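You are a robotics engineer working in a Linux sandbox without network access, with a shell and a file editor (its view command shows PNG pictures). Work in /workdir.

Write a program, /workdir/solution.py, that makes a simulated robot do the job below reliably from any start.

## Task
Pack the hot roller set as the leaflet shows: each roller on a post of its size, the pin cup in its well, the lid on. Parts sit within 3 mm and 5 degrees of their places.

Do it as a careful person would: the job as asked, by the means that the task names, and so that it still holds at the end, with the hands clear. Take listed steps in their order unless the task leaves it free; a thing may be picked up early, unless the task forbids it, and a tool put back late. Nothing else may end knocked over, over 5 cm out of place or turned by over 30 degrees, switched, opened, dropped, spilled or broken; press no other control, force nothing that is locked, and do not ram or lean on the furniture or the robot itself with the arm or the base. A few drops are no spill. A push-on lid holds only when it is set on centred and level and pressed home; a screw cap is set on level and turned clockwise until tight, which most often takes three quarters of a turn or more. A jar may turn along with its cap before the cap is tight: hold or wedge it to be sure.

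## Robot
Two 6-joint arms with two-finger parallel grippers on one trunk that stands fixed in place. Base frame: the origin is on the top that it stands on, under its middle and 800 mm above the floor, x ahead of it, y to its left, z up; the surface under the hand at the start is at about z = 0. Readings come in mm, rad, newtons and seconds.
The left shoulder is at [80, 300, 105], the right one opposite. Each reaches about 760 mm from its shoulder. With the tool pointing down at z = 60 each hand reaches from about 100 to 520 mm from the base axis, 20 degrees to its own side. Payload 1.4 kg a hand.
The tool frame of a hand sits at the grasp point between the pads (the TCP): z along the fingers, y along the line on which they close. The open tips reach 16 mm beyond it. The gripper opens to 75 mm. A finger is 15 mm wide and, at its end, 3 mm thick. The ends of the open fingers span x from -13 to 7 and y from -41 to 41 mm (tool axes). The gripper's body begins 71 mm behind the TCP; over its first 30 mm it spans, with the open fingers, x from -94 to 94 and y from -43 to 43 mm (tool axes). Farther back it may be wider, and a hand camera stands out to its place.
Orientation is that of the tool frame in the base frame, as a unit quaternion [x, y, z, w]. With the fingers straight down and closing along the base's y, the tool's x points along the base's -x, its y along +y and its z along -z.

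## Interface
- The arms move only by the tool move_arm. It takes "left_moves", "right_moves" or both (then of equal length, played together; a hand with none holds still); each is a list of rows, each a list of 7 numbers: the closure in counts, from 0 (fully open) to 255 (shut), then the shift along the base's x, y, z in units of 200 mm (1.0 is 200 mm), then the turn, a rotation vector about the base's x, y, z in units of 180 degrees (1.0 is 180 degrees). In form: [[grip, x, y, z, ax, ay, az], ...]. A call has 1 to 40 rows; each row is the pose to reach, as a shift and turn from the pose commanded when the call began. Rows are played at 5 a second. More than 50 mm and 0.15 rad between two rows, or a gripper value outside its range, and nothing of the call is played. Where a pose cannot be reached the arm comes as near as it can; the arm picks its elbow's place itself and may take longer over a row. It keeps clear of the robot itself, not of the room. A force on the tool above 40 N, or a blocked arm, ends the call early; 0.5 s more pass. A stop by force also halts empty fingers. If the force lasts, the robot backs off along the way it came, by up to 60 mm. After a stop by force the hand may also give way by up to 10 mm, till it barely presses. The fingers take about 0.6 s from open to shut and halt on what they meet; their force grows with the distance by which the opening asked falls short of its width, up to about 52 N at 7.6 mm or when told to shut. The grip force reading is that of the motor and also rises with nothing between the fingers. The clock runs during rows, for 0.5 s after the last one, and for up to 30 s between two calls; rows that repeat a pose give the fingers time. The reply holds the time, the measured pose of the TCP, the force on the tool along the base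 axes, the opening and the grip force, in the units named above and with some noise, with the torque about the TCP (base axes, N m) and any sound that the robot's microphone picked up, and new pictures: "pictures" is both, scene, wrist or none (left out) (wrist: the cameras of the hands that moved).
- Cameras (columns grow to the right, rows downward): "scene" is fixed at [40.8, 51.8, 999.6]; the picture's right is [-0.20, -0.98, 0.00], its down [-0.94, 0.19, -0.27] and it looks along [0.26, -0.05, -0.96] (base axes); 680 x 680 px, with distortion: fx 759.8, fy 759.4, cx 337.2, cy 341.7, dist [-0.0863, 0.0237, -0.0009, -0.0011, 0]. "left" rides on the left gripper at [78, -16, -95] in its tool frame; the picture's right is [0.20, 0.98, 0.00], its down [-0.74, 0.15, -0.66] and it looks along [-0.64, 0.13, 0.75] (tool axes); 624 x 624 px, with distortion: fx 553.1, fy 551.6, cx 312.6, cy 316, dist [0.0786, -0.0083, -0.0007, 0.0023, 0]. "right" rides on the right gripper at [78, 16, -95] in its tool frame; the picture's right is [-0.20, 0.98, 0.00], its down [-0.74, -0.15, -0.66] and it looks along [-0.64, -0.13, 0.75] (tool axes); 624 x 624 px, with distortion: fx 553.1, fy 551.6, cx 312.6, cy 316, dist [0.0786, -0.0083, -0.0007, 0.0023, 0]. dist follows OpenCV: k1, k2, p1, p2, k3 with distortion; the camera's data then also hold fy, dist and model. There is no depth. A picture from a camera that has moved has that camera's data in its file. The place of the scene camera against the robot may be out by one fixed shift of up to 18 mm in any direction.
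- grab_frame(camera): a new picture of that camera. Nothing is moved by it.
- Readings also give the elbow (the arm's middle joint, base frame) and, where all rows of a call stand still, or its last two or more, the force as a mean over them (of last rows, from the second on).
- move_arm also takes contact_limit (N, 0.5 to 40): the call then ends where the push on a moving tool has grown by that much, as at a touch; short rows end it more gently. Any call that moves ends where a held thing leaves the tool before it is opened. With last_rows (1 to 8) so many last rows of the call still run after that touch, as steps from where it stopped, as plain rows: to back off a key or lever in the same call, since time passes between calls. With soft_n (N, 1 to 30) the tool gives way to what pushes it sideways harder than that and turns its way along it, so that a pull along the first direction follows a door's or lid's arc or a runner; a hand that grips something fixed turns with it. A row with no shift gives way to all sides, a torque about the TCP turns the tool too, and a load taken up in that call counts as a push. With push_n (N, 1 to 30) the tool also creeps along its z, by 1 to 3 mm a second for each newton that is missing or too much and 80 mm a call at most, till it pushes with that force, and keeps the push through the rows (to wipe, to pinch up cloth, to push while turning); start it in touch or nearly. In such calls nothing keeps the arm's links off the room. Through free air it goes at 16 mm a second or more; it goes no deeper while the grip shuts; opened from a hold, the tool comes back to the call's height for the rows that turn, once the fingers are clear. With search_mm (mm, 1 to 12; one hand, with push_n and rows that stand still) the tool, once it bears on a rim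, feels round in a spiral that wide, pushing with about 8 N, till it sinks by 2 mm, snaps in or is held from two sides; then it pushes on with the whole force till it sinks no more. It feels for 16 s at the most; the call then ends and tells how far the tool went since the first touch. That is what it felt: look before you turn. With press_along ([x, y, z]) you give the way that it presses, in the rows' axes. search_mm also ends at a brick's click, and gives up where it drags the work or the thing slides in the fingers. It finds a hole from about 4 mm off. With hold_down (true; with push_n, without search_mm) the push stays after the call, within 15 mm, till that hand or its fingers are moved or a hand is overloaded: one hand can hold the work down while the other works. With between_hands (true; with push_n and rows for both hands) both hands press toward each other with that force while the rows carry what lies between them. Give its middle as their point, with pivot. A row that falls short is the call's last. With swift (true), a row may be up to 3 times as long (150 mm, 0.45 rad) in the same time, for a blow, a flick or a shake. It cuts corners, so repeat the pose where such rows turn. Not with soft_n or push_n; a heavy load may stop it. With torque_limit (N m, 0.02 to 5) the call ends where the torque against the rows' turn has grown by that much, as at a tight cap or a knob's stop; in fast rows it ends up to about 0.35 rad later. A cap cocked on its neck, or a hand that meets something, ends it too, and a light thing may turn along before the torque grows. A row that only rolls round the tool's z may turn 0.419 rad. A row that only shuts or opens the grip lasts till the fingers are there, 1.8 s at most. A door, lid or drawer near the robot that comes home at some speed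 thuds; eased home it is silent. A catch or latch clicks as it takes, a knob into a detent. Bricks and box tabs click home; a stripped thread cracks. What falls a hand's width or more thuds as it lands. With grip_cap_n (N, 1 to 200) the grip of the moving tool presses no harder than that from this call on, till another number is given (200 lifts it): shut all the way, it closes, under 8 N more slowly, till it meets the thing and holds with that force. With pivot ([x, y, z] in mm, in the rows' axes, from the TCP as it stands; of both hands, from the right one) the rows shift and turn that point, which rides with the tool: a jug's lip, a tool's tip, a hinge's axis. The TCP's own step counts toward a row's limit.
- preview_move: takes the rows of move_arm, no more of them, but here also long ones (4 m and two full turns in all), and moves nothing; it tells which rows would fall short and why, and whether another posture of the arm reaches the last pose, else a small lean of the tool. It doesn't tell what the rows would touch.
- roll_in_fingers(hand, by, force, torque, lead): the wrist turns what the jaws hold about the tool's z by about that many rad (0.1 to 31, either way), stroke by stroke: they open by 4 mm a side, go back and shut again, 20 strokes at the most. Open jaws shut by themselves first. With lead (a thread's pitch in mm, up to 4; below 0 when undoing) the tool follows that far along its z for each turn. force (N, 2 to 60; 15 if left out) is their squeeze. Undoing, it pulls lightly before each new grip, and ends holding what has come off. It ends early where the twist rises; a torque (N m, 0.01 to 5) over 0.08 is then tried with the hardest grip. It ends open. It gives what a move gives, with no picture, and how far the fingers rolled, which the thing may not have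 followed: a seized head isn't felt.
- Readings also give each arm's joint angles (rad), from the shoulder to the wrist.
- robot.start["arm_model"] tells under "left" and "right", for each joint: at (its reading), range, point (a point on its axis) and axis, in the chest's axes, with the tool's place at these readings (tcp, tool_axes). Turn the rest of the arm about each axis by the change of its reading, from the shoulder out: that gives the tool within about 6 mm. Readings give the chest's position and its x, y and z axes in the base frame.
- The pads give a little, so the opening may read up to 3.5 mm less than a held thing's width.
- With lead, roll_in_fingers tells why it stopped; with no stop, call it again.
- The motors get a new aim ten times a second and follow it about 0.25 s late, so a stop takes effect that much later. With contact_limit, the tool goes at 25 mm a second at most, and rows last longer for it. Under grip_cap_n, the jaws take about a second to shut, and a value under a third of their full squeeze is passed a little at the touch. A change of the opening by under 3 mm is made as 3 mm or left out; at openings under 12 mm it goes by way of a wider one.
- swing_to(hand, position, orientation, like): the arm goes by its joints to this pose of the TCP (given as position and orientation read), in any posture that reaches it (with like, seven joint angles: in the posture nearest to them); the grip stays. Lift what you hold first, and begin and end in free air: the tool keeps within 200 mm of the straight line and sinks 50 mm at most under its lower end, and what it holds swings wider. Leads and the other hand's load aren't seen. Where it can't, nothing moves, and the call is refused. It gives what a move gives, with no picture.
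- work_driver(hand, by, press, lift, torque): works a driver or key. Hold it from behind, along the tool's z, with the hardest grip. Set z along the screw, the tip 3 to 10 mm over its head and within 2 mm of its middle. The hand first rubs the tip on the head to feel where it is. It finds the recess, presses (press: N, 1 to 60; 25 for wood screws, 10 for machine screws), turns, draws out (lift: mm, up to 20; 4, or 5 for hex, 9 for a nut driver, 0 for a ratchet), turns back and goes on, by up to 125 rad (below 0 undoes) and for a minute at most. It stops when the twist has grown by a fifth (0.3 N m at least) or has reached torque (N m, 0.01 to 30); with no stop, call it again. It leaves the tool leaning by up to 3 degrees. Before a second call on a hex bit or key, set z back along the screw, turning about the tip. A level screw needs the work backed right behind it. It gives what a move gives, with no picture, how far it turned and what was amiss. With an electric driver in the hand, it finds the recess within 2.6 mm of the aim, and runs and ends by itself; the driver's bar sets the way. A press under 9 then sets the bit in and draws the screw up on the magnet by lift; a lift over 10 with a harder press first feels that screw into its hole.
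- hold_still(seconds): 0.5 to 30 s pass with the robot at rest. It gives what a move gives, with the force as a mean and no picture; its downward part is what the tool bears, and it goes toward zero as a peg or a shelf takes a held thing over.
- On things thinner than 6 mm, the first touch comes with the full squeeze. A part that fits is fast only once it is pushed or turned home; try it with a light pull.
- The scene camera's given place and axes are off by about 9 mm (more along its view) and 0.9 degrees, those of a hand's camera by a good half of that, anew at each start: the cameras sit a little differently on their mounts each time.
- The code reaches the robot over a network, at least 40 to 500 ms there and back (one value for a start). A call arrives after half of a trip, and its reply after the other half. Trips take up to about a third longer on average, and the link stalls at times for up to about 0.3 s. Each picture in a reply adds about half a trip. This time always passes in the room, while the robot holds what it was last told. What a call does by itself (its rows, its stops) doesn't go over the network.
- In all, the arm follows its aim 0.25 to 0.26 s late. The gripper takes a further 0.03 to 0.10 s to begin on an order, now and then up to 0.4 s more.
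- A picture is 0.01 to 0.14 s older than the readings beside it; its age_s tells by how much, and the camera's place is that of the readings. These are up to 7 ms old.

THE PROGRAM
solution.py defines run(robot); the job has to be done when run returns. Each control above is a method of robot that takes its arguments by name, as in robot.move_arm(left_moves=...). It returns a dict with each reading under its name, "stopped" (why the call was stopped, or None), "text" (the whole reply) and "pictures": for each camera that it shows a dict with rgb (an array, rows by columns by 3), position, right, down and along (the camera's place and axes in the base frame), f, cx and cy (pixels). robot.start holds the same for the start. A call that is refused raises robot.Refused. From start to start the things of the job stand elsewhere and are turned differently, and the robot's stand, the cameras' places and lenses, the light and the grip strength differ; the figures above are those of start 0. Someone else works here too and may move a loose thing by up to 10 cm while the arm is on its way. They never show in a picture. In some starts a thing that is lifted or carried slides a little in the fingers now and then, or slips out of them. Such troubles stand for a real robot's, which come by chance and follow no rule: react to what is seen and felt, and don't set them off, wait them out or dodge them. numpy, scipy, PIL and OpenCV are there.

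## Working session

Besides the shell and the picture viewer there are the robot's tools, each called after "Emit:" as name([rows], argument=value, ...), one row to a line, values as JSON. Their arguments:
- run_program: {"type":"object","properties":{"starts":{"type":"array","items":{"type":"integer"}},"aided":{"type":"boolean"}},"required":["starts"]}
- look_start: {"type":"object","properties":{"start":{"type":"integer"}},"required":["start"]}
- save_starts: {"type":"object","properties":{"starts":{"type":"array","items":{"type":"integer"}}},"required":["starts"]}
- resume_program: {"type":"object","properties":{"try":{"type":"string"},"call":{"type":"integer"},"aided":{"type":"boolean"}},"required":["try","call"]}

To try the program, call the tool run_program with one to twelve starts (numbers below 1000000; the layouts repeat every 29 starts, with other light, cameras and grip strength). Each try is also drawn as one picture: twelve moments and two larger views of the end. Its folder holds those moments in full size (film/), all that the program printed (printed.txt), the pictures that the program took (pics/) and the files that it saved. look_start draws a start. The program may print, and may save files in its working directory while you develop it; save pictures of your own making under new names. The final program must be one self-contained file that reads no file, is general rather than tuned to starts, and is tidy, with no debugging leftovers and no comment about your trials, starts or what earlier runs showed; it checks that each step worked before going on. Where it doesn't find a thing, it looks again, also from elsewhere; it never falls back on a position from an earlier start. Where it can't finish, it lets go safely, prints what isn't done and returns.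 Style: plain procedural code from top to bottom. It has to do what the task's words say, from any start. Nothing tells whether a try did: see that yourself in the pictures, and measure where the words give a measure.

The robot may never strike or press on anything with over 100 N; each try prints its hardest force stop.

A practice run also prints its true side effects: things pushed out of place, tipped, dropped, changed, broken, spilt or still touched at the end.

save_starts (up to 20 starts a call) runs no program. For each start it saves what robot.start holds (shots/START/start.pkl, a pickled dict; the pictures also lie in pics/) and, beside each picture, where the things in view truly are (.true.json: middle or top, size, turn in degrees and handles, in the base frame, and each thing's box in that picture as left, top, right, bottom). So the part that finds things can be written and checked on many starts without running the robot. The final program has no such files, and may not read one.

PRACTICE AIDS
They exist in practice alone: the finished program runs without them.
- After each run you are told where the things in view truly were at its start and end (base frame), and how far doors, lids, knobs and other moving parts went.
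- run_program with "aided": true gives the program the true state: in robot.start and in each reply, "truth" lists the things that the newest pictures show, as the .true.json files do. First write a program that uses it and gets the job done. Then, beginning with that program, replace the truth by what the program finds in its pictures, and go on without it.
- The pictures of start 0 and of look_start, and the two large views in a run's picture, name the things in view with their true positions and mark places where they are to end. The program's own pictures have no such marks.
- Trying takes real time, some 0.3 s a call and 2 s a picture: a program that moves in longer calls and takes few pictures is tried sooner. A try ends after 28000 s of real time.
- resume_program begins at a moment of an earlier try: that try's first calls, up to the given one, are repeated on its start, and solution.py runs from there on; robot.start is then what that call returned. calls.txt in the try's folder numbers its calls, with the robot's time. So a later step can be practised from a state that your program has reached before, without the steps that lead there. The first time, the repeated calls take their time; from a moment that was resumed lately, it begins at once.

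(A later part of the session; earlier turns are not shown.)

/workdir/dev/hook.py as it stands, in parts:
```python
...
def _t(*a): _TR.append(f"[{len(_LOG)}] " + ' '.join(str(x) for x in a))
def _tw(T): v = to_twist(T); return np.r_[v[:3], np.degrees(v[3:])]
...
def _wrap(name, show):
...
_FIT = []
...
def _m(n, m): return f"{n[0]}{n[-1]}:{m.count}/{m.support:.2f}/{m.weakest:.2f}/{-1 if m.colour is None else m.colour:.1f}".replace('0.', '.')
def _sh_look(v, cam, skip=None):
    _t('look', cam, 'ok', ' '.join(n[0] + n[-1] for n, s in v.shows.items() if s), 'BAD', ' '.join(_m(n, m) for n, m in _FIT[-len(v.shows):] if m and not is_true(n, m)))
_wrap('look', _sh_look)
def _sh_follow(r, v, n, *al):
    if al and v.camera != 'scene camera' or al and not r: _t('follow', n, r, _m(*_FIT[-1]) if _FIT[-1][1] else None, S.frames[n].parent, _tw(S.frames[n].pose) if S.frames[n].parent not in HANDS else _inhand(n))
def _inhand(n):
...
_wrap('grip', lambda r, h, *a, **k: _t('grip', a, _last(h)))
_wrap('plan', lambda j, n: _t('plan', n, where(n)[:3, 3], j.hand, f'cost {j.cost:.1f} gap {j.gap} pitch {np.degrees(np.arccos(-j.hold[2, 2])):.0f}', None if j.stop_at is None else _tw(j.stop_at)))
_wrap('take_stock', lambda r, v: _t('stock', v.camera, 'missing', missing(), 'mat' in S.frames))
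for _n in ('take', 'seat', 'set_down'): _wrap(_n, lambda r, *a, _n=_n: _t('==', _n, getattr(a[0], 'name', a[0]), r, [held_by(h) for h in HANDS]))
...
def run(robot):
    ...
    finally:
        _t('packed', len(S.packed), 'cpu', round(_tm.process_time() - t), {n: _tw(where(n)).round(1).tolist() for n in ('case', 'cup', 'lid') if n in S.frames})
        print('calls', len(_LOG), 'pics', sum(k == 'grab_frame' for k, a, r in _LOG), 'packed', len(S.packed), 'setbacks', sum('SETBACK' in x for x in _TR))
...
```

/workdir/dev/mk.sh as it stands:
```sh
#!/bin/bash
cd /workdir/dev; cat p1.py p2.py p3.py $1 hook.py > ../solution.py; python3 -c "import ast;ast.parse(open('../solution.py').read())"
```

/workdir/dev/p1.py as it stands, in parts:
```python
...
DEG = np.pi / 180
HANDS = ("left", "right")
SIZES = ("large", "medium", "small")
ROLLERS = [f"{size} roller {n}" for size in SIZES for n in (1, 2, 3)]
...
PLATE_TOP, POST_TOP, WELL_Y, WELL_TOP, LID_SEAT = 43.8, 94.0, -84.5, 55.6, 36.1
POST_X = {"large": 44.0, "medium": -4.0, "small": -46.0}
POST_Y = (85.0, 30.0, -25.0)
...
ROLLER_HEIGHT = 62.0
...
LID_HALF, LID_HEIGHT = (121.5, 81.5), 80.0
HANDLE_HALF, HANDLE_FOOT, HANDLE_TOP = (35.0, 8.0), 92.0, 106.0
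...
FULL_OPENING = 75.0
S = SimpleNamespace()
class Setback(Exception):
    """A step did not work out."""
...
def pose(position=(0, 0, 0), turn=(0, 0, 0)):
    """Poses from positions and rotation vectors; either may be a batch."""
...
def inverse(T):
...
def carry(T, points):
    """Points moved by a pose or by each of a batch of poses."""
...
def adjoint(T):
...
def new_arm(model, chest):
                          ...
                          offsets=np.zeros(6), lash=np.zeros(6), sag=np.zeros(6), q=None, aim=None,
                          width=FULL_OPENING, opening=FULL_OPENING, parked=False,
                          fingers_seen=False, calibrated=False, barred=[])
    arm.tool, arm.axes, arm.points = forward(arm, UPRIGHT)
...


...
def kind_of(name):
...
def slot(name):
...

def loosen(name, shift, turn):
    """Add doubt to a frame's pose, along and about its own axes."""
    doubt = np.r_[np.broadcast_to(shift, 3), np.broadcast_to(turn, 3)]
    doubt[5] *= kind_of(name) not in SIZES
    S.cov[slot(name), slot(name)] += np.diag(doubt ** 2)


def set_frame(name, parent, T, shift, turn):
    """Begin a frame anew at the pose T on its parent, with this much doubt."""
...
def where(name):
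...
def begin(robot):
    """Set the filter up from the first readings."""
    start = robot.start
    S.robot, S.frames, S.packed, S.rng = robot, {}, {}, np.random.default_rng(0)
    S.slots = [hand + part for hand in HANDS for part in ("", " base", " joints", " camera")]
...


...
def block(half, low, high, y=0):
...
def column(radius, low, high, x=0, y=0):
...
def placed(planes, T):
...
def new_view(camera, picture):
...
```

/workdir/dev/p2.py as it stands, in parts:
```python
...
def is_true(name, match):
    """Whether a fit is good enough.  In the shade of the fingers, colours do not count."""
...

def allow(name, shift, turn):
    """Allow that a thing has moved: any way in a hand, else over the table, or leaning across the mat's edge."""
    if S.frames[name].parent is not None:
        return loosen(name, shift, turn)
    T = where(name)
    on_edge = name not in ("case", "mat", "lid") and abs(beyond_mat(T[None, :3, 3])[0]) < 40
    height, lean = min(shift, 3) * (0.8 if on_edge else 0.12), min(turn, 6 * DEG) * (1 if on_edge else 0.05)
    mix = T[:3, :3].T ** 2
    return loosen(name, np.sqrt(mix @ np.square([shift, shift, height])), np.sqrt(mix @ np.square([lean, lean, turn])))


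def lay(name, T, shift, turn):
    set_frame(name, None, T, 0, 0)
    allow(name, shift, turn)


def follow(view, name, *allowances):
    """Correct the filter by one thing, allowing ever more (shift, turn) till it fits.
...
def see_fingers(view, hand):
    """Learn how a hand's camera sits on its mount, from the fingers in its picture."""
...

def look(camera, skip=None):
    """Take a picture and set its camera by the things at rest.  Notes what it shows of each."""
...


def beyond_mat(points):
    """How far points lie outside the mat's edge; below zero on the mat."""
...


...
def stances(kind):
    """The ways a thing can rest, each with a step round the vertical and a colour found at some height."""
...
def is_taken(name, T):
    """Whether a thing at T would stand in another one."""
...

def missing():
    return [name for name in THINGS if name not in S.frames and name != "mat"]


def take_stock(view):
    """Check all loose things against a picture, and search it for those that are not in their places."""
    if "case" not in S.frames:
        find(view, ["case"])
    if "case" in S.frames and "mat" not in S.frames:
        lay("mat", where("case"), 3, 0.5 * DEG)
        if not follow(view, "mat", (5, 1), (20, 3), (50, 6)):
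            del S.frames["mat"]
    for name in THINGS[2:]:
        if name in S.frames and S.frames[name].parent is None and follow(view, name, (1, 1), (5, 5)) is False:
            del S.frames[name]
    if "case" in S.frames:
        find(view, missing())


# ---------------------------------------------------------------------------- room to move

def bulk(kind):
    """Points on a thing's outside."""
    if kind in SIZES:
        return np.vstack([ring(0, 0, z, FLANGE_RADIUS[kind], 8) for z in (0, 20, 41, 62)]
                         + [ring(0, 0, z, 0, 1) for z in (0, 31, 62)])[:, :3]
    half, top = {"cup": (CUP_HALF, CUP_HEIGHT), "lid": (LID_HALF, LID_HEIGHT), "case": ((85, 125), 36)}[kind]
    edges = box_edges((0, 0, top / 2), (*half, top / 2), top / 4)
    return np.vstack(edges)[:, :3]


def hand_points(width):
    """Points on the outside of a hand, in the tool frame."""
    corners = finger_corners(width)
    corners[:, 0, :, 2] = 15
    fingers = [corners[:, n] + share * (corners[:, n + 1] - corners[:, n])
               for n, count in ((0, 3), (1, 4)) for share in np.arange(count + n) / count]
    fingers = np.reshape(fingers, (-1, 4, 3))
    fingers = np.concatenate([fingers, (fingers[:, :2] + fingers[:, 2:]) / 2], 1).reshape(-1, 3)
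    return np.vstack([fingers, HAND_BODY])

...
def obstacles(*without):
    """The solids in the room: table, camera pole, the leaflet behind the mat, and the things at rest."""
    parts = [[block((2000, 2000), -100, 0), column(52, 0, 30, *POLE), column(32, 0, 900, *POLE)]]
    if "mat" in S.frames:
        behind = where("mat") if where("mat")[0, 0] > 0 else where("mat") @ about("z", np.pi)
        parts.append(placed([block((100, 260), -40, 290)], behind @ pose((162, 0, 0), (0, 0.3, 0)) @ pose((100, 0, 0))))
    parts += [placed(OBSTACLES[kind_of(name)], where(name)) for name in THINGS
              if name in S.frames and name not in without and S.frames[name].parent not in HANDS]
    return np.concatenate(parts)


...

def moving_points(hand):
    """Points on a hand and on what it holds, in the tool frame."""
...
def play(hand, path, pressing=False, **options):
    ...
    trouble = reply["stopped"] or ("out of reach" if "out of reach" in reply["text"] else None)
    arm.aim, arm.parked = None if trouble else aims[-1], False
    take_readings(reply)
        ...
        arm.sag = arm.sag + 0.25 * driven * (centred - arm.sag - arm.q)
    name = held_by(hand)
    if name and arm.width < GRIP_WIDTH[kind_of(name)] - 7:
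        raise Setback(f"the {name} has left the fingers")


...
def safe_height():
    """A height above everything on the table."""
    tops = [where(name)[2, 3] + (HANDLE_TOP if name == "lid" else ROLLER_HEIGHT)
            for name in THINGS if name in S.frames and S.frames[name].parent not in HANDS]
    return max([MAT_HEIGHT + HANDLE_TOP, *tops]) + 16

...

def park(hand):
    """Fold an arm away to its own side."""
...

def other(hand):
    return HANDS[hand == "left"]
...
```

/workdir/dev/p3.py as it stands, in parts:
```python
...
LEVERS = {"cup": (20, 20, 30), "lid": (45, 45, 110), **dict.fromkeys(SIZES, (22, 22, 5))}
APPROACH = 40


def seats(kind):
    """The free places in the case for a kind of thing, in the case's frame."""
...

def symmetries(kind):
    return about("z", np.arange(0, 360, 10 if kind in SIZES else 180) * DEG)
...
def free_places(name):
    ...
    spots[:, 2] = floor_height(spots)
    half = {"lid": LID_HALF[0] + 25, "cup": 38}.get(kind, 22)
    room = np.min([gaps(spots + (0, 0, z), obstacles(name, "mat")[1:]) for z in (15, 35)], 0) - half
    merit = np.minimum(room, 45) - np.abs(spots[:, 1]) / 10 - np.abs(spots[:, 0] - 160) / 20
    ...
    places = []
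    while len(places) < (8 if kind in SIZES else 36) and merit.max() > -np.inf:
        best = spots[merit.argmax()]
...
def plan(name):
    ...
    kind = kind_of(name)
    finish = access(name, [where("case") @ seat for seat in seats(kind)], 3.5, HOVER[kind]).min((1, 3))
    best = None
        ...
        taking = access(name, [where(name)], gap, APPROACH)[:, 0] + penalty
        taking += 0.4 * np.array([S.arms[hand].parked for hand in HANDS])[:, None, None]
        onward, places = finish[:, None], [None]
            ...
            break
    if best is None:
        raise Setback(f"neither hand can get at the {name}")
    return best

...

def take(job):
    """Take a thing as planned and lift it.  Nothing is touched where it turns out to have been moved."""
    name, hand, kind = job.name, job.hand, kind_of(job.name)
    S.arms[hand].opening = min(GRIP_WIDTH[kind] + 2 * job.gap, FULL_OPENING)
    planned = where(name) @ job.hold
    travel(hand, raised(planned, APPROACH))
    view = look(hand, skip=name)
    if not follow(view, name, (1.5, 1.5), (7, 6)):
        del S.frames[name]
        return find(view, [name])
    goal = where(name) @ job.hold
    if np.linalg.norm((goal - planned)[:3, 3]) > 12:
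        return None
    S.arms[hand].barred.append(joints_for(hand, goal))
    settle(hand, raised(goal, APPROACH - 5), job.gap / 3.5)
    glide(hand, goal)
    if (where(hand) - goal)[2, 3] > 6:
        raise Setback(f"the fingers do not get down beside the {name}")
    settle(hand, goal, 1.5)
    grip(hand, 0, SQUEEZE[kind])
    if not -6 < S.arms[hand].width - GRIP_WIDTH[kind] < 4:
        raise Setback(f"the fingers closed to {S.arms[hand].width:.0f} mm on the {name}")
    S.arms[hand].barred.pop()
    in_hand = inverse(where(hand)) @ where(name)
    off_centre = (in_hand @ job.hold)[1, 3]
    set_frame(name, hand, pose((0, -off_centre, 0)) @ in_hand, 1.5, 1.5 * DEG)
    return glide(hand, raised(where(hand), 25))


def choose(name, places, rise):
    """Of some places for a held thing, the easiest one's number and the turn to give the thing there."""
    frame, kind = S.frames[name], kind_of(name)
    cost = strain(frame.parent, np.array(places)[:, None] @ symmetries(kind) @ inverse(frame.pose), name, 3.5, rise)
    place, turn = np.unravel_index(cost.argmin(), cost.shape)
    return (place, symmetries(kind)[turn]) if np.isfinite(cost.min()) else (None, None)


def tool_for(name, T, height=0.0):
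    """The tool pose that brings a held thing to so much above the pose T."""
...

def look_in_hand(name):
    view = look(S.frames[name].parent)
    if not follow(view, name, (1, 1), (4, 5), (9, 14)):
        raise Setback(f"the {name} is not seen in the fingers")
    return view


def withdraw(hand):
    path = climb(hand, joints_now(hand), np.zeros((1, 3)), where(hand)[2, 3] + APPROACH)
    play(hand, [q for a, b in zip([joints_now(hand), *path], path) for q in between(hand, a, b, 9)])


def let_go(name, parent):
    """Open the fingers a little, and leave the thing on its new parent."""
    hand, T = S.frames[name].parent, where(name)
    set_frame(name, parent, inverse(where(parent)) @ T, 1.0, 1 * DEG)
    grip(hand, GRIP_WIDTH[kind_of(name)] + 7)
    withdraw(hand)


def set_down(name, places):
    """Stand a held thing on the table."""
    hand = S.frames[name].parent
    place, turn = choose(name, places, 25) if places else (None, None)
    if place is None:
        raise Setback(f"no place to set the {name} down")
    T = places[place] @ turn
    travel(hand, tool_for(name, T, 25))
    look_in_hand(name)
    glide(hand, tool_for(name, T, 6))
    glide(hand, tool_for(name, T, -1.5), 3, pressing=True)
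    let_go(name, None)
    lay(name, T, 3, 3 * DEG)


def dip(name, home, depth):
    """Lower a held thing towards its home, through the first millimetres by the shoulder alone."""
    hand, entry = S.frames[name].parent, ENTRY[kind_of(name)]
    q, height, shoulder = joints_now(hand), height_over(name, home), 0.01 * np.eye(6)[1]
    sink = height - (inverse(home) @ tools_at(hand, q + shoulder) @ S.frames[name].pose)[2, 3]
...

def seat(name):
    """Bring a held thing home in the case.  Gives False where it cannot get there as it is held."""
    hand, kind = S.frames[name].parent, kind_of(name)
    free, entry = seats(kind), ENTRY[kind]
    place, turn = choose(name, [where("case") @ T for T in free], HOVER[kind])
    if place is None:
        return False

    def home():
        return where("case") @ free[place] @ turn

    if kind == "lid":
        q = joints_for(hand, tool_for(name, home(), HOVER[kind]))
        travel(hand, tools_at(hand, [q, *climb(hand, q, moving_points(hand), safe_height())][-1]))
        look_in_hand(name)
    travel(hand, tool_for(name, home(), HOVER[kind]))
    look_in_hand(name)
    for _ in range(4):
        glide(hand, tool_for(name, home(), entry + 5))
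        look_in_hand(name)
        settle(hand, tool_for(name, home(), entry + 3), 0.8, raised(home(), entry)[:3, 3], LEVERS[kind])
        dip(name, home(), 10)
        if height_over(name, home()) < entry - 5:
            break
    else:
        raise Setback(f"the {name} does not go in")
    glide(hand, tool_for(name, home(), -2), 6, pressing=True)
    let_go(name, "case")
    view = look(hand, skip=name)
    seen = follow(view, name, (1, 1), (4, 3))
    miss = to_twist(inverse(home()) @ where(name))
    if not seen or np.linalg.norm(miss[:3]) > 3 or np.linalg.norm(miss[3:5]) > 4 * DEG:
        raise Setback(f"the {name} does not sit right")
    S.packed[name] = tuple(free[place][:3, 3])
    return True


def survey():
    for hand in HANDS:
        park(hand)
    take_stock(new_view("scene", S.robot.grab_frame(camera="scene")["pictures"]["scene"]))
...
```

View /tmp/a.png

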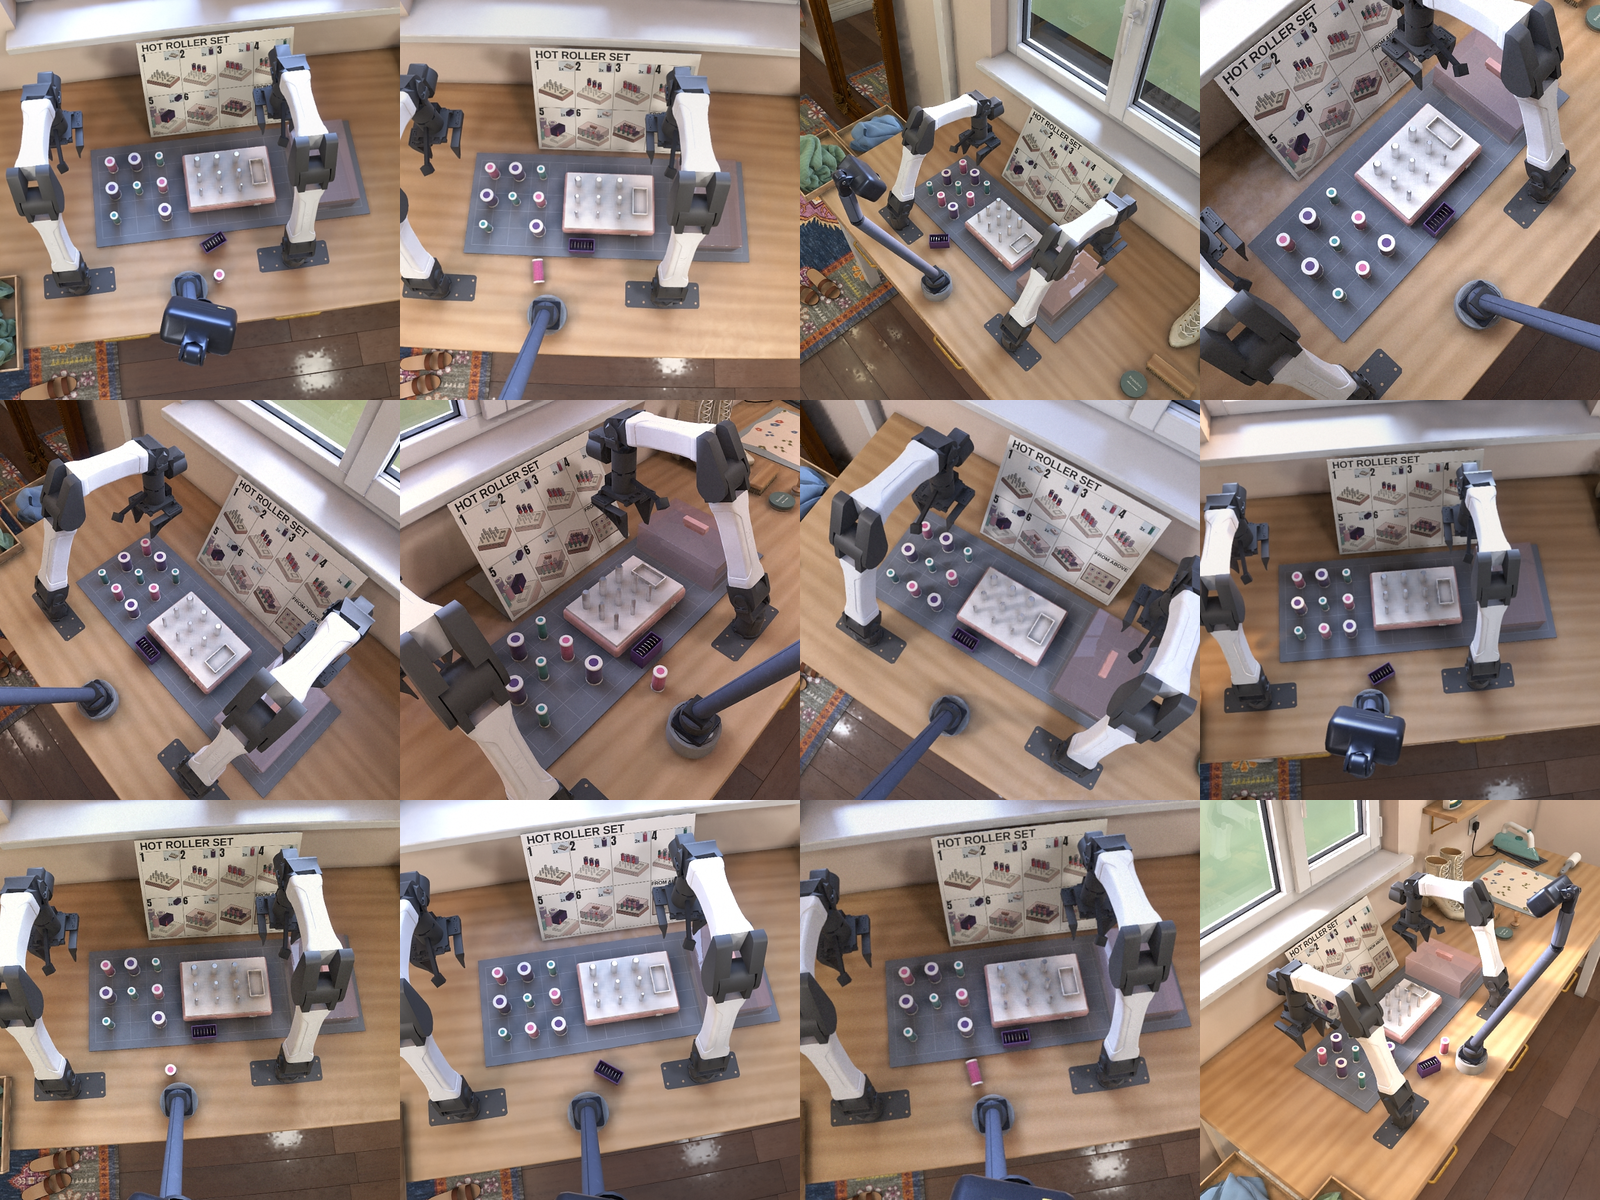

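```bash
cd /workdir/dev && mkdir -p old && cp p1.py p2.py p3.py hook.py old/ && python3 - <<'E'
import re
def sub(s,a,b):
    assert s.count(a)==1,(s.count(a),a)
    return s.replace(a,b)
s=open('p1.py').read()
s=sub(s,'''def loosen(name, shift, turn):
    """Add doubt to a frame's pose, along and about its own axes."""
    doubt = np.r_[np.broadcast_to(shift, 3), np.broadcast_to(turn, 3)]
    doubt[5] *= kind_of(name) not in SIZES
    S.cov[slot(name), slot(name)] += np.diag(doubt ** 2)
''','''def loosen(name, shift, turn, axes=np.eye(4)):
    """Add doubt to a frame's pose, along and about axes that are given in that frame."""
    root = adjoint(axes) * np.r_[np.broadcast_to(shift, 3), np.broadcast_to(turn, 3)]
    root[5] *= kind_of(name) not in SIZES
    S.cov[slot(name), slot(name)] += root @ root.T
''')
s=sub(s,'''width=FULL_OPENING, opening=FULL_OPENING, parked=False,
                          fingers_seen=False, calibrated=False, barred=[])''','''width=FULL_OPENING, opening=FULL_OPENING, parked=None,
                          fingers_seen=False, calibrated=False, barred=[], tries=0)''')
s=sub(s,"S.robot, S.frames, S.packed, S.rng = robot","S.robot, S.frames, S.origins, S.rng = robot")
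open('p1.py','w').write(s)

s=open('p2.py').read()
a=s.index('def allow(name'); b=s.index('def lay(')
s=s[:a]+'''def allow(name, shift, turn):
    """Allow that a thing has moved: between the pads, over the table, leaning across the mat's edge, or any way."""
    frame, T = S.frames[name], where(name)
    if frame.parent in HANDS:
        loosen(name, shift * np.array([1, 0.4, 1]), turn * np.array([0.4, 1, 0.4]), inverse(frame.pose))
    elif frame.parent is None:
        on_edge = name not in ("case", "mat", "lid") and abs(beyond_mat(T[None, :3, 3])[0]) < 40
        height, lean = min(shift, 3) * (0.8 if on_edge else 0.12), min(turn, 6 * DEG) * (1 if on_edge else 0.05)
        middle = carry(T, np.array([[0, 0, ROLLER_HEIGHT / 2 * (T[2, 2] < 0.5)]]))[0]
        loosen(name, (shift, shift, height), (lean, lean, turn), inverse(T) @ pose(middle))
    else:
        loosen(name, shift, turn)


'''+s[b:]
a=s.index('def look(camera'); b=s.index('def beyond_mat')
s=s[:a]+'''def picture(camera):
    return new_view(camera, S.robot.grab_frame(camera=camera)["pictures"][camera])


def at_rest():
    return [name for name in THINGS if name in S.frames and S.frames[name].parent not in HANDS]


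def look(camera, skip=None):
    """Take a picture and set its camera by the things at rest.  Notes what it shows of each."""
    view = picture(camera)
    if camera in HANDS and not held_by(camera):
        see_fingers(view, camera)
    allowances = {"case": [(0.2, 0.05), (4, 1.5)]}
    view.shows = {name: follow(view, name, *allowances.get(name, [])) for name in at_rest() if name != skip}
    return view


'''+s[b:]
a=s.index('def missing'); b=s.index('# ---------------------------------------------------------------------------- room to move')
s=s[:a]+'''def missing():
    return [name for name in THINGS if name not in S.frames and name != "mat"]


def seats(kind):
    """The places in the case for a kind of thing, in the case's frame."""
    if kind in SIZES:
        return [pose((POST_X[kind], y, PLATE_TOP)) for y in POST_Y]
    return [pose((0, WELL_Y, PLATE_TOP)) if kind == "cup" else pose((0, 0, LID_SEAT), (0, 0, 90 * DEG))]


def sits_in(name, seat):
    if name not in S.frames or S.frames[name].parent != "case":
        return False
    miss = inverse(seat) @ S.frames[name].pose
    height, lean = (2.2, 1.3 * DEG) if name == "lid" else (3, 5 * DEG)
    return np.hypot(*miss[:2, 3]) < 4 and miss[2, 3] < height and miss[2, 2] > np.cos(lean)


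def is_packed(name):
    return any(sits_in(name, seat) for seat in seats(kind_of(name)))


def free_seats(kind):
    return [seat for seat in seats(kind) if not any(sits_in(name, seat) for name in THINGS if kind_of(name) == kind)]


def find_seated(view, name):
    for seat in free_seats(kind_of(name)):
        set_frame(name, "case", seat, 1, 1 * DEG)
        if follow(view, name):
            return
        del S.frames[name]


def find_case(view):
    """Check the case against a picture, and search that for it where it is not in its place."""
    known = S.frames.get("case")
    if known is None or follow(view, "case", (0.2, 0.05), (4, 1.5)) is False:
        S.frames.pop("case", None)
        find(view, ["case"])
        if known and "case" not in S.frames:
            lay("case", known.pose, 3, 1 * DEG)
    if "case" in S.frames and "mat" not in S.frames:
        lay("mat", where("case"), 3, 0.5 * DEG)
        if not follow(view, "mat", (5, 1), (20, 3), (50, 6)):
            del S.frames["mat"]


def take_stock(view, forget=False):
    """Check the things at rest against a picture, and search it for those that are not in their places.

    A thing that is found nowhere else keeps its place, unless it is loose and to be forgotten.
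    """
    find_case(view)
    if "case" not in S.frames:
        return
    astray = {}
    for name in at_rest():
        packed = name in THINGS[2:] and is_packed(name)
        if name in THINGS[2:] and follow(view, name, (0, 0) if packed else (1, 1), (5, 5)) is False:
            frame = S.frames.pop(name)
            if packed or not forget:
                astray[name] = frame
    find(view, missing())
    for name in missing():
        if name in astray:
            set_frame(name, astray[name].parent, astray[name].pose, 1.5, 1 * DEG)
        else:
            find_seated(view, name)


'''+s[b:]
s=sub(s,'''    """The solids in the room: table, camera pole, the leaflet behind the mat, and the things at rest."""
    parts = [[block((2000, 2000), -100, 0), column(52, 0, 30, *POLE), column(32, 0, 900, *POLE)]]
''','''    """The solids in the room: table, camera pole, the arms' feet, the leaflet behind the mat, the things at rest."""
    parts = [[block((2000, 2000), -100, 0), column(52, 0, 30, *POLE), column(32, 0, 900, *POLE)],
             [column(62, 0, 230, *arm.base[:2]) for arm in S.arms.values()]]
''')
s=sub(s,'''    parts += [placed(OBSTACLES[kind_of(name)], where(name)) for name in THINGS
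              if name in S.frames and name not in without and S.frames[name].parent not in HANDS]
''','''    parts += [placed(OBSTACLES[kind_of(name)], where(name)) for name in at_rest() if name not in without]
''')
s=sub(s,'''    tops = [where(name)[2, 3] + (HANDLE_TOP if name == "lid" else ROLLER_HEIGHT)
            for name in THINGS if name in S.frames and S.frames[name].parent not in HANDS]
''','''    tops = [where(name)[2, 3] + (HANDLE_TOP if name == "lid" else ROLLER_HEIGHT) for name in at_rest()]
''')
s=sub(s,"arm.aim, arm.parked = None if trouble else aims[-1], False","arm.aim, arm.parked = None if trouble else aims[-1], None")
s=sub(s,'''    name = held_by(hand)
    if name and arm.width < GRIP_WIDTH[kind_of(name)] - 7:
        raise Setback(f"the {name} has left the fingers")
''','''    if has_lost(hand):
        raise Setback(f"the {held_by(hand)} has left the fingers")
''')
s=sub(s,'''def moving_points(hand):''','''def has_lost(hand):
    return held_by(hand) and S.arms[hand].width < GRIP_WIDTH[kind_of(held_by(hand))] - 7


def moving_points(hand):''')
a=s.index('def park(hand)'); b=s.index('def other(')
s=s[:a]+'''def park(hand, degrees=70):
    """Swing an arm away to its own side, with the upper arm upright."""
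    arm = S.arms[hand]
    if arm.parked != degrees:
        heading = np.sign(arm.base[1]) * degrees * DEG
        travel(hand, tool_pose(arm.base + (310 * np.cos(heading), 310 * np.sin(heading), 180), heading, 0))
        arm.parked = degrees


'''+s[b:]
open('p2.py','w').write(s)

s=open('p3.py').read()
a=s.index('def seats(kind)'); b=s.index('def symmetries')
s=s[:a]+s[b:]
s=sub(s,'''for seat in seats(kind)], 3.5''','''for seat in free_seats(kind)], 3.5''')
s=sub(s,"np.array([S.arms[hand].parked for hand in HANDS])","np.array([bool(S.arms[hand].parked) for hand in HANDS])")
s=sub(s,'''    if best is None:
        raise Setback(f"neither hand can get at the {name}")
''','')
s=sub(s,'''    half = {"lid": LID_HALF[0] + 25, "cup": 38}.get(kind, 22)
''','''    half = {"lid": np.hypot(*LID_HALF), "cup": 38}.get(kind, 22)
''')
s=sub(s,"while len(places) < (8 if kind in SIZES else 36) and merit.max() > -np.inf:","while len(places) < (8 if kind in SIZES else 36) and merit.max() > -np.inf:")
a=s.index('def take(job)'); b=s.index('def choose')
s=s[:a]+'''def take(job):
    """Take a thing as planned and lift it.  Nothing is touched where things turn out to have been moved."""
    name, hand, kind, arm = job.name, job.hand, kind_of(job.name), S.arms[job.hand]
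    arm.opening = min(GRIP_WIDTH[kind] + 2 * job.gap, FULL_OPENING)
    planned = where(name) @ job.hold
    arm.barred.append(joints_for(hand, planned))
    travel(hand, raised(planned, APPROACH))
    view = look(hand, skip=name)
    if not follow(view, name, (1.5, 1.5), (7, 6)):
        del S.frames[name]
        return
    if False in view.shows.values():
        take_stock(picture("scene"))
    goal = where(name) @ job.hold
    if is_packed(name) or np.linalg.norm((goal - planned)[:3, 3]) > 12:
        arm.barred.pop()
        return
    if not np.isfinite(strain(hand, goal[None], name, job.gap, APPROACH)[0]):
        return
    settle(hand, raised(goal, APPROACH - 5), job.gap / 3.5)
    glide(hand, goal)
    if (where(hand) - goal)[2, 3] > 6:
        raise Setback(f"the fingers do not get down beside the {name}")
    settle(hand, goal, 1.5)
    grip(hand, 0, SQUEEZE[kind])
    if not -6 < arm.width - GRIP_WIDTH[kind] < 4:
        raise Setback(f"the fingers do not close rightly on the {name}")
    arm.barred.pop()
    arm.tries = 0
    if S.frames[name].parent is None:
        S.origins[name] = where(name)
    in_hand = inverse(where(hand)) @ where(name)
    off_centre = (in_hand @ job.hold)[1, 3]
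    set_frame(name, hand, pose((0, -off_centre, 0)) @ in_hand, 1.5, 1.5 * DEG)
    glide(hand, raised(where(hand), 25))


'''+s[b:]
a=s.index('def look_in_hand'); b=s.index('def withdraw')
s=s[:a]+'''def look_in_hand(name):
    """See how a thing lies in the fingers, and the hand in the room.  The lid hides that from the hand's camera."""
    view = look(S.frames[name].parent)
    view.shows[name] = follow(view, name, (1.2, 1.2), (4, 6), (9, 18))
    if name == "lid":
        scene = look("scene")
        follow(scene, name, (0.5, 0.3))
        view.shows["case"] = scene.shows["case"]
    return view.shows


def check_over_case(name):
    case, shows = where("case"), look_in_hand(name)
    if shows["case"] is False:
        find_case(picture("scene"))
    if np.linalg.norm((where("case") - case)[:2] @ (0, 100, 0, 1)) > 10:
        raise Setback("the case has been moved")
    if not shows[name]:
        raise Setback(f"the {name} is not seen in the fingers")


'''+s[b:]
a=s.index('def set_down'); b=s.index('def dip')
s=s[:a]+'''def set_down(name, places):
    """Stand a held thing on the table: at one of some places, else where it was taken from."""
    hand = S.frames[name].parent
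    for places in (places, [T for T in [S.origins.get(name)] if T is not None and not is_taken(name, T)]):
        place, turn = choose(name, places, 25) if places else (None, None)
        if place is not None:
            break
    else:
        raise Setback(f"there is no place to set the {name} down")
    T = places[place] @ turn
    travel(hand, tool_for(name, T, 25))
    look_in_hand(name)
    glide(hand, tool_for(name, T, 6))
    glide(hand, tool_for(name, T, -1.5), 3, pressing=True)
    let_go(name, None)
    lay(name, T, 3, 3 * DEG)


'''+s[b:]
a=s.index('def seat(name)')
s=s[:a]+'''def seat(name):
    """Bring a held thing home in the case.  Gives False where it cannot get there as it is held."""
    hand, kind = S.frames[name].parent, kind_of(name)
    free, entry = free_seats(kind), ENTRY[kind]
    place, turn = choose(name, [where("case") @ T for T in free], HOVER[kind])
    if place is None:
        return False

    def home():
        return where("case") @ free[place] @ turn

    if kind == "lid":
        q = joints_for(hand, tool_for(name, home(), HOVER[kind]))
        travel(hand, tools_at(hand, [q, *climb(hand, q, moving_points(hand), safe_height())][-1]))
        check_over_case(name)
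    travel(hand, tool_for(name, home(), HOVER[kind]))
    check_over_case(name)
    for _ in range(3):
        glide(hand, tool_for(name, home(), entry + 5))
        check_over_case(name)
        settle(hand, tool_for(name, home(), entry + 3), 0.8, raised(home(), entry)[:3, 3], LEVERS[kind])
        dip(name, home(), 10)
        if height_over(name, home()) < entry - 5:
            break
    else:
        raise Setback(f"the {name} does not go in")
    glide(hand, tool_for(name, home(), -2), 6, pressing=True)
    if kind == "lid":
        play(hand, straight(hand, tool_for(name, home(), -LID_PRESS), 4), pressing=True)
        glide(hand, tool_for(name, home(), -1))
    let_go(name, "case")
    if not follow(look(hand, skip=name), name, (1, 1), (4, 3)):
        del S.frames[name]
    elif is_packed(name):
        S.arms[hand].barred.clear()
        set_frame(name, "case", free[place] @ turn, (0.8, 0.8, 0.3), 0.7 * DEG)
    return True


# ---------------------------------------------------------------------------- the job

def survey(degrees=70):
    for hand in HANDS:
        park(hand, degrees)
    take_stock(picture("scene"), forget=True)


def search():
    """Look for what is missing: with the arms swung this way and that, then through the hands' cameras."""
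    for degrees in (70, 105, 30):
        survey(degrees)
        if not missing():
            return
    for hand in HANDS[::-1]:
        park(other(hand))
        if "case" in S.frames and not S.arms[hand].calibrated:
            calibrate(hand)
        for x, y in SWEEP:
            T = viewpoint(hand, np.array([x, y * np.sign(S.arms[hand].base[1]), 40]))
            if T is not None:
                travel(hand, T)
                find(look(hand), missing())
            if not missing():
                return
    raise Setback(f"the {missing()[0]} is not to be found")


def due():
    """The kind of thing that the leaflet calls for next, or None."""
    return next((kind_of(name) for name in THINGS[2:] if not is_packed(name)), None)


def advance(kind):
    """Do the next thing that is needed to pack one of a kind."""
    for hand, arm in S.arms.items():
        name = held_by(hand)
        if name:
            arm.tries += 1
            if kind_of(name) != kind or arm.tries > 3 or not seat(name):
                set_down(name, free_places(name))
            return
    if missing():
        search()
        return
    jobs = [plan(name) for name in THINGS if kind_of(name) == kind and not is_packed(name)]
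    if not any(jobs):
        raise Setback(f"neither hand can get at what is due: {kind}")
    job = max(filter(None, jobs), key=lambda job: job.cost)
    park(other(job.hand))
    if not S.arms[job.hand].calibrated:
        calibrate(job.hand)
        return
    take(job)
    if held_by(job.hand) and job.stop_at is not None:
        set_down(job.name, [job.stop_at])


def recover():
    """After a setback: give up what has left the fingers, get the hands clear and see what has changed."""
    for hand, arm in S.arms.items():
        if has_lost(hand):
            del S.frames[held_by(hand)]
        if not arm.parked:
            if not held_by(hand):
                grip(hand, max(arm.opening, arm.width + 8))
            withdraw(hand)
    take_stock(picture("scene"))


def give_up():
    """Put down what is held and take the arms away."""
    for hand in HANDS:
        try:
            recover()
            if held_by(hand):
                set_down(held_by(hand), free_places(held_by(hand)))
            park(hand)
        except (Setback, S.robot.Refused) as trouble:
            print("While clearing up:", trouble)
    print("Not done:", ", ".join(name for name in THINGS[2:] if not is_packed(name)) or "the last check")


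def run(robot):
    begin(robot)
    for hand in HANDS:
        see_fingers(new_view(hand, robot.start["pictures"][hand]), hand)
    take_stock(new_view("scene", robot.start["pictures"]["scene"]))
    step, troubled, troubles = "start", False, []
    for _ in range(120):
        try:
            if troubled:
                recover()
                troubled = False
            elif due() != step:
                survey()
                step = due()
            elif step is None:
                print("The set is packed.")
                return
            else:
                advance(step)
        except (Setback, robot.Refused) as trouble:
            print("Setback:", trouble)
            troubled = True
            troubles.append(str(trouble))
            if len(troubles) > 25 or troubles.count(troubles[-1]) > 5:
                break
    give_up()
'''
s=sub(s,"APPROACH = 40\n","""APPROACH, LID_PRESS = 40, 35
SWEEP = [(330, 420), (330, 260), (330, 100), (330, -60), (170, 0), (70, 100), (50, -60), (180, 480), (460, 330)]
""")
open('p3.py','w').write(s)

s=open('hook.py').read()
s=sub(s,"_wrap('plan', lambda j, n: _t(","_wrap('plan', lambda j, n: _t('plan', n, None) if j is None else _t(")
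s=sub(s,"_wrap('take_stock', lambda r, v: _t('stock', v.camera, 'missing', missing(), 'mat' in S.frames))","""_wrap('take_stock', lambda r, v, **k: _t('stock', v.camera, 'missing', missing(), 'mat' in S.frames, 'packed', _np()))
def _np(): return sum(is_packed(n) for n in THINGS[2:])
_wrap('find', lambda r, v, names: names and _t('find', v.camera, {n: _tw(where(n)).round().tolist() for n in names if n in S.frames}))
_wrap('recover', lambda r: _t('RECOVERED'))
_wrap('search', lambda r: _t('SEARCHED'))
_wrap('check_over_case', lambda r, n: None)
_wrap('calibrate', lambda r, n: None)
_wrap('advance', lambda r, n: None)""")
s=s.replace("len(S.packed)","_np()")
s=sub(s,"if al and v.camera != 'scene camera' or al and not r:","if al and n != 'case' and (v.camera != 'scene camera' or r is False or S.frames[n].parent in HANDS):")
s=sub(s,"' '.join(_m(n, m) for n, m in _FIT[-len(v.shows):] if m and not is_true(n, m)))","' '.join(_m(n, m) for n, m in dict(_FIT).items() if m and v.shows.get(n) is False))")
open('hook.py','w').write(s)
E
./mk.sh && python3 -m pyflakes ../solution.py 2>&1 | head; sed -i 's/S.packed/PK/g; s/fr=seats(k)/fr=free_seats(k)/; s/; PK\[j.name\]=tuple(fr\[p\]\[:3,3\])//; s/n not in PK/not is_packed(n)/' t7.py; cat > t7.py <<'E'
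exec(open('p1.py').read()); exec(open('p2.py').read()); exec(open('p3.py').read()); exec(open('tu.py').read())
import sys
for i in map(int,sys.argv[1:]):
    s=pickle.load(open(f'../shots/{i}/start.pkl','rb')); tr=json.load(open(glob.glob(f"../shots/{i}/pics/*scene.true.json")[0]))['things']
    begin(SimpleNamespace(start=s)); TT=truth_poses(tr); TT['lid']=TT['case']@pose((0,-265,0))
    for n,T in TT.items(): lay(n,T,1,.01)
    if i%29==3: lay([n for n in ROLLERS if n not in TT][0],pose((111,34,0),(0,0,i//29*np.pi))@stances('medium')[1][0],1,.01)
    out=[]; t=time.time()
    for k in [kind_of(n) for n in THINGS[2:]]:
        loose=[n for n in S.frames if kind_of(n)==k and not is_packed(n)]
        jobs=list(filter(None,map(plan,loose)))
        if not jobs: out.append('NONE'); continue
        j=max(jobs,key=lambda j:j.cost)
        o=f"{k[0]}{j.hand[0].upper()}{np.degrees(np.arcsin((inverse(j.hold))[0,2]*-1)):.0f}/{j.cost:.1f}"
        if j.stop_at is not None:
            lay(j.name,j.stop_at,1,.01); o+=f"via{tw(j.stop_at)[[0,1,5]].round().tolist()}"; j=plan(j.name); o+=f"{j.hand[0].upper()}{j.cost:.1f}"
        for h in HANDS: S.arms[h].parked=h!=j.hand
        set_frame(j.name,j.hand,inverse(j.hold),1,.01); fr=free_seats(k); p,turn=choose(j.name,[where('case')@T for T in fr],HOVER[k])
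        set_frame(j.name,'case',fr[p],1,.01)
        if j.cost>4 or 'via' in o or k=='cup': out.append(o)
    print(i,int(TT['case'][1,3]),f'{time.time()-t:.0f}s',' '.join(out))
E
(python3 t7.py 0 1 2 3 32 4 5 6 7 8 9 10 11 12 13 > /tmp/o1 & python3 t7.py 14 15 16 17 18 19 20 21 22 23 24 25 26 27 28 > /tmp/o2; wait; cat /tmp/o1 /tmp/o2)
```

```text
python3.13: No module named pyflakes
0 -100 15s cR5/3.2
1 -150 11s cR0/0.5
2 -150 11s cR-5/1.5
3 -150 11s mL70/11.7 cR5/2.8
32 -150 21s NONE cR5/2.8
4 -150 12s cR0/1.5
5 0 15s cR5/1.7
6 -50 10s cR0/1.3
7 -150 12s cR5/2.8
8 -150 21s sR30/4.2 cR0/0.7
9 -50 33s cR5/3.3
10 50 13s cR10/2.0
11 -150 8s cR5/2.8
12 -150 14s cR5/2.8
13 0 2s cR5/3.3
14 -150 15s cR0/0.5
15 -150 12s cR0/0.6
16 -50 11s cR5/3.3
17 -150 10s cR25/3.9
18 -161 12s cR10/1.6
19 50 10s cR5/2.3
20 -150 12s cR5/2.8
21 -150 15s cR5/2.8
22 -100 11s cR5/3.2
23 50 10s cR10/2.0
24 50 21s cR5/3.7
25 -150 33s cR0/0.5
26 0 13s cR5/1.3
27 -150 8s cR0/1.1
28 50 13s cR15/7.0
```

```bash
cd /workdir/dev && cat > x3.py <<'E'

_advance = advance
_SEEN = []
def advance(kind):
    lying = [n for n in ROLLERS if n in S.frames and where(n)[2, 2] < 0.5]
    if lying and not _SEEN and not any(map(held_by, HANDS)):
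        _SEEN.append(1); name = lying[0]
        for hand in HANDS:
            park(other(hand)); calibrate(hand)
            for turn in (-80, -45, 0, 45, 80):
                T = viewpoint(hand, carry(where(name), np.array([[0, 0, 31.]]))[0], turn * DEG)
                if T is not None:
                    travel(hand, T); follow(look(hand, skip=name), name, (1, 1), (5, 5))
        return
    if lying and kind == 'large' and len(_SEEN) < 3:
        _SEEN.append(1); return _advance('medium')
    return _advance(kind)
E
./mk.sh x3.py
```

```text
(no output)
```

Emit:
run_program(starts=[3,40,41,10])

```text
start 3: the program ran to its end; ended at 72 s after 35 calls; force stops 0; side effects: none; picture: runs/011_start3/film.png
truly, at the start (base frame, mm): roller case middle [303.0, -150.0, 52.0], turned -90.0 degrees; large hair roller middle [223.0, 40.0, 36.0], turned -90.0 degrees; large hair roller middle [303.0, 180.0, 36.0], turned -90.0 degrees; large hair roller middle [383.0, 110.0, 36.0], turned -90.0 degrees; medium hair roller middle [111.0, 34.0, 14.0], turned -82.0 degrees; medium hair roller middle [303.0, 40.0, 36.0], turned -90.0 degrees; medium hair roller middle [383.0, 180.0, 36.0], turned -90.0 degrees; small hair roller middle [223.0, 180.0, 36.0], turned -90.0 degrees; small hair roller middle [383.0, 40.0, 36.0], turned -90.0 degrees; small hair roller middle [303.0, 110.0, 36.0], turned -90.0 degrees; pin cup middle [181.0, -80.0, 25.0], turned -180.0 degrees; clear roller lid middle [303.0, -415.0, 58.0], turned -180.0 degrees; grey work mat middle [303.0, -150.0, 3.0], turned -90.0 degrees; roller leaflet middle [567.0, -150.0, 133.0], turned -90.0 degrees
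truly, at the end (base frame, mm): roller case middle [303.0, -150.0, 52.0], turned -90.0 degrees; large hair roller middle [223.0, 40.0, 36.0], turned -90.0 degrees; large hair roller middle [303.0, 180.0, 36.0], turned -90.0 degrees; large hair roller middle [383.0, 110.0, 36.0], turned -90.0 degrees; medium hair roller middle [111.0, 34.0, 14.0], turned -82.0 degrees; medium hair roller middle [303.0, 40.0, 36.0], turned -90.0 degrees; medium hair roller middle [383.0, 180.0, 36.0], turned -90.0 degrees; small hair roller middle [223.0, 180.0, 36.0], turned -90.0 degrees; small hair roller middle [383.0, 40.0, 36.0], turned -90.0 degrees; small hair roller middle [303.0, 110.0, 36.0], turned -90.0 degrees; pin cup middle [181.0, -80.0, 25.0], turned -180.0 degrees; clear roller lid middle [303.0, -415.0, 58.0], turned -180.0 degrees; grey work mat middle [303.0, -150.0, 3.0], turned -90.0 degrees
Setback: out of reach
Setback: out of reach
Setback: out of reach
Setback: out of reach
Setback: out of reach
Setback: out of reach
While clearing up: out of reach
While clearing up: out of reach
Not done: large roller 1, large roller 2, large roller 3, medium roller 1, medium roller 2, medium roller 3, small roller 1, small roller 2, small roller 3, cup, lid
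calls 35 pics 7 packed 0 setbacks 8

start 40: the program ran to its end; ended at 78 s after 35 calls; force stops 0; side effects: none; picture: runs/011_start40/film.png
truly, at the start (base frame, mm): roller case middle [303.0, -150.0, 52.0], turned -90.0 degrees; large hair roller middle [223.0, 40.0, 36.0], turned -90.0 degrees; large hair roller middle [303.0, 180.0, 36.0], turned -90.0 degrees; large hair roller middle [383.0, 110.0, 36.0], turned -90.0 degrees; medium hair roller middle [114.0, -37.0, 31.0], turned -152.0 degrees; medium hair roller middle [303.0, 40.0, 36.0], turned -90.0 degrees; medium hair roller middle [383.0, 180.0, 36.0], turned -90.0 degrees; small hair roller middle [223.0, 180.0, 36.0], turned -90.0 degrees; small hair roller middle [383.0, 40.0, 36.0], turned -90.0 degrees; small hair roller middle [303.0, 110.0, 36.0], turned -90.0 degrees; pin cup middle [181.0, -80.0, 25.0], turned -180.0 degrees; clear roller lid middle [303.0, -415.0, 58.0], turned -180.0 degrees; grey work mat middle [303.0, -150.0, 3.0], turned -90.0 degrees; roller leaflet middle [567.0, -150.0, 133.0], turned -90.0 degrees; second bench drawer middle [108.0, -308.0, -127.0], slid to 0.0 (shut 0.0, open 340.0); first bench drawer middle [108.0, 197.0, -127.0], slid to 0.0 (shut 0.0, open 340.0)
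truly, at the end (base frame, mm): roller case middle [303.0, -150.0, 52.0], turned -90.0 degrees; large hair roller middle [223.0, 40.0, 36.0], turned -90.0 degrees; large hair roller middle [303.0, 180.0, 36.0], turned -90.0 degrees; large hair roller middle [383.0, 110.0, 36.0], turned -90.0 degrees; medium hair roller middle [114.0, -37.0, 31.0], turned -152.0 degrees; medium hair roller middle [303.0, 40.0, 36.0], turned -90.0 degrees; medium hair roller middle [383.0, 180.0, 36.0], turned -90.0 degrees; small hair roller middle [223.0, 180.0, 36.0], turned -90.0 degrees; small hair roller middle [383.0, 40.0, 36.0], turned -90.0 degrees; small hair roller middle [303.0, 110.0, 36.0], turned -90.0 degrees; pin cup middle [181.0, -80.0, 25.0], turned -180.0 degrees; clear roller lid middle [303.0, -415.0, 58.0], turned -180.0 degrees; grey work mat middle [303.0, -150.0, 3.0], turned -90.0 degrees
truly, parts that move: second bench drawer slides from 0 (shut) to 340 (open) mm: 0 at the start, 0 to 0 on the way, 0 at the end; first bench drawer slides from 0 (shut) to 340 (open) mm: 0 at the start, 0 to 0 on the way, 0 at the end
Setback: out of reach
Setback: out of reach
Setback: out of reach
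Setback: out of reach
Setback: out of reach
Setback: out of reach
While clearing up: out of reach
While clearing up: out of reach
Not done: large roller 1, large roller 2, large roller 3, medium roller 1, medium roller 2, medium roller 3, small roller 1, small roller 2, small roller 3, cup, lid
calls 35 pics 7 packed 0 setbacks 8

start 41: the program ran to its end; ended at 81 s after 35 calls; force stops 0; side effects: none; picture: runs/011_start41/film.png
truly, at the start (base frame, mm): roller case middle [303.0, -150.0, 52.0], turned -90.0 degrees; large hair roller middle [223.0, 40.0, 36.0], turned -90.0 degrees; large hair roller middle [303.0, 180.0, 36.0], turned -90.0 degrees; large hair roller middle [383.0, 110.0, 36.0], turned -90.0 degrees; medium hair roller middle [70.0, -90.0, 31.0], turned 125.0 degrees; medium hair roller middle [303.0, 40.0, 36.0], turned -90.0 degrees; medium hair roller middle [383.0, 180.0, 36.0], turned -90.0 degrees; small hair roller middle [223.0, 180.0, 36.0], turned -90.0 degrees; small hair roller middle [383.0, 40.0, 36.0], turned -90.0 degrees; small hair roller middle [303.0, 110.0, 36.0], turned -90.0 degrees; pin cup middle [181.0, -80.0, 25.0], turned -180.0 degrees; clear roller lid middle [303.0, -415.0, 58.0], turned -180.0 degrees; grey work mat middle [303.0, -150.0, 3.0], turned -90.0 degrees; roller leaflet middle [567.0, -150.0, 133.0], turned -90.0 degrees
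truly, at the end (base frame, mm): roller case middle [303.0, -150.0, 52.0], turned -90.0 degrees; large hair roller middle [223.0, 40.0, 36.0], turned -90.0 degrees; large hair roller middle [383.0, 110.0, 36.0], turned -90.0 degrees; medium hair roller middle [70.0, -90.0, 31.0], turned 125.0 degrees; medium hair roller middle [303.0, 40.0, 36.0], turned -90.0 degrees; medium hair roller middle [383.0, 180.0, 36.0], turned -90.0 degrees; small hair roller middle [383.0, 40.0, 36.0], turned -90.0 degrees; small hair roller middle [303.0, 110.0, 36.0], turned -90.0 degrees; pin cup middle [181.0, -80.0, 25.0], turned -180.0 degrees; clear roller lid middle [303.0, -415.0, 58.0], turned -180.0 degrees; grey work mat middle [303.0, -150.0, 3.0], turned -90.0 degrees
Setback: out of reach
Setback: out of reach
Setback: out of reach
Setback: out of reach
Setback: out of reach
Setback: out of reach
While clearing up: out of reach
While clearing up: out of reach
Not done: large roller 1, large roller 2, large roller 3, medium roller 1, medium roller 2, medium roller 3, small roller 1, small roller 2, small roller 3, cup, lid
calls 35 pics 7 packed 0 setbacks 8

start 10: the program ran to its end; ended at 82 s after 35 calls; force stops 0; side effects: none; picture: runs/011_start10/film.png
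truly, at the start (base frame, mm): roller case middle [303.0, 50.0, 52.0], turned -90.0 degrees; large hair roller middle [223.0, 240.0, 36.0], turned -90.0 degrees; large hair roller middle [303.0, 380.0, 36.0], turned -90.0 degrees; large hair roller middle [383.0, 310.0, 36.0], turned -90.0 degrees; medium hair roller middle [223.0, 310.0, 36.0], turned -90.0 degrees; medium hair roller middle [303.0, 240.0, 36.0], turned -90.0 degrees; medium hair roller middle [383.0, 380.0, 36.0], turned -90.0 degrees; small hair roller middle [223.0, 380.0, 36.0], turned -90.0 degrees; small hair roller middle [383.0, 240.0, 36.0], turned -90.0 degrees; small hair roller middle [303.0, 310.0, 36.0], turned -90.0 degrees; pin cup middle [52.0, 133.0, 20.0], turned -172.0 degrees; clear roller lid middle [303.0, -215.0, 58.0], turned -180.0 degrees; grey work mat middle [303.0, 50.0, 3.0], turned -90.0 degrees; roller leaflet middle [567.0, 50.0, 133.0], turned -90.0 degrees; first bench drawer middle [108.0, 397.0, -127.0], slid to 0.0 (shut 0.0, open 340.0); second bench drawer middle [108.0, -108.0, -127.0], slid to 0.0 (shut 0.0, open 340.0)
truly, at the end (base frame, mm): roller case middle [303.0, 50.0, 52.0], turned -90.0 degrees; large hair roller middle [303.0, 380.0, 36.0], turned -90.0 degrees; large hair roller middle [383.0, 310.0, 36.0], turned -90.0 degrees; medium hair roller middle [223.0, 310.0, 36.0], turned -90.0 degrees; medium hair roller middle [303.0, 240.0, 36.0], turned -90.0 degrees; medium hair roller middle [383.0, 380.0, 36.0], turned -90.0 degrees; small hair roller middle [223.0, 380.0, 36.0], turned -90.0 degrees; small hair roller middle [383.0, 240.0, 36.0], turned -90.0 degrees; small hair roller middle [303.0, 310.0, 36.0], turned -90.0 degrees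; pin cup middle [52.0, 133.0, 20.0], turned -172.0 degrees; clear roller lid middle [303.0, -215.0, 58.0], turned -180.0 degrees
truly, parts that move: first bench drawer slides from 0 (shut) to 340 (open) mm: 0 at the start, 0 to 0 on the way, 0 at the end; second bench drawer slides from 0 (shut) to 340 (open) mm: 0 at the start, 0 to 0 on the way, 0 at the end
Setback: out of reach
Setback: out of reach
Setback: out of reach
Setback: out of reach
Setback: out of reach
Setback: out of reach
While clearing up: out of reach
While clearing up: out of reach
Not done: large roller 1, large roller 2, large roller 3, medium roller 1, medium roller 2, medium roller 3, small roller 1, small roller 2, small roller 3, cup, lid
calls 35 pics 7 packed 0 setbacks 8
```

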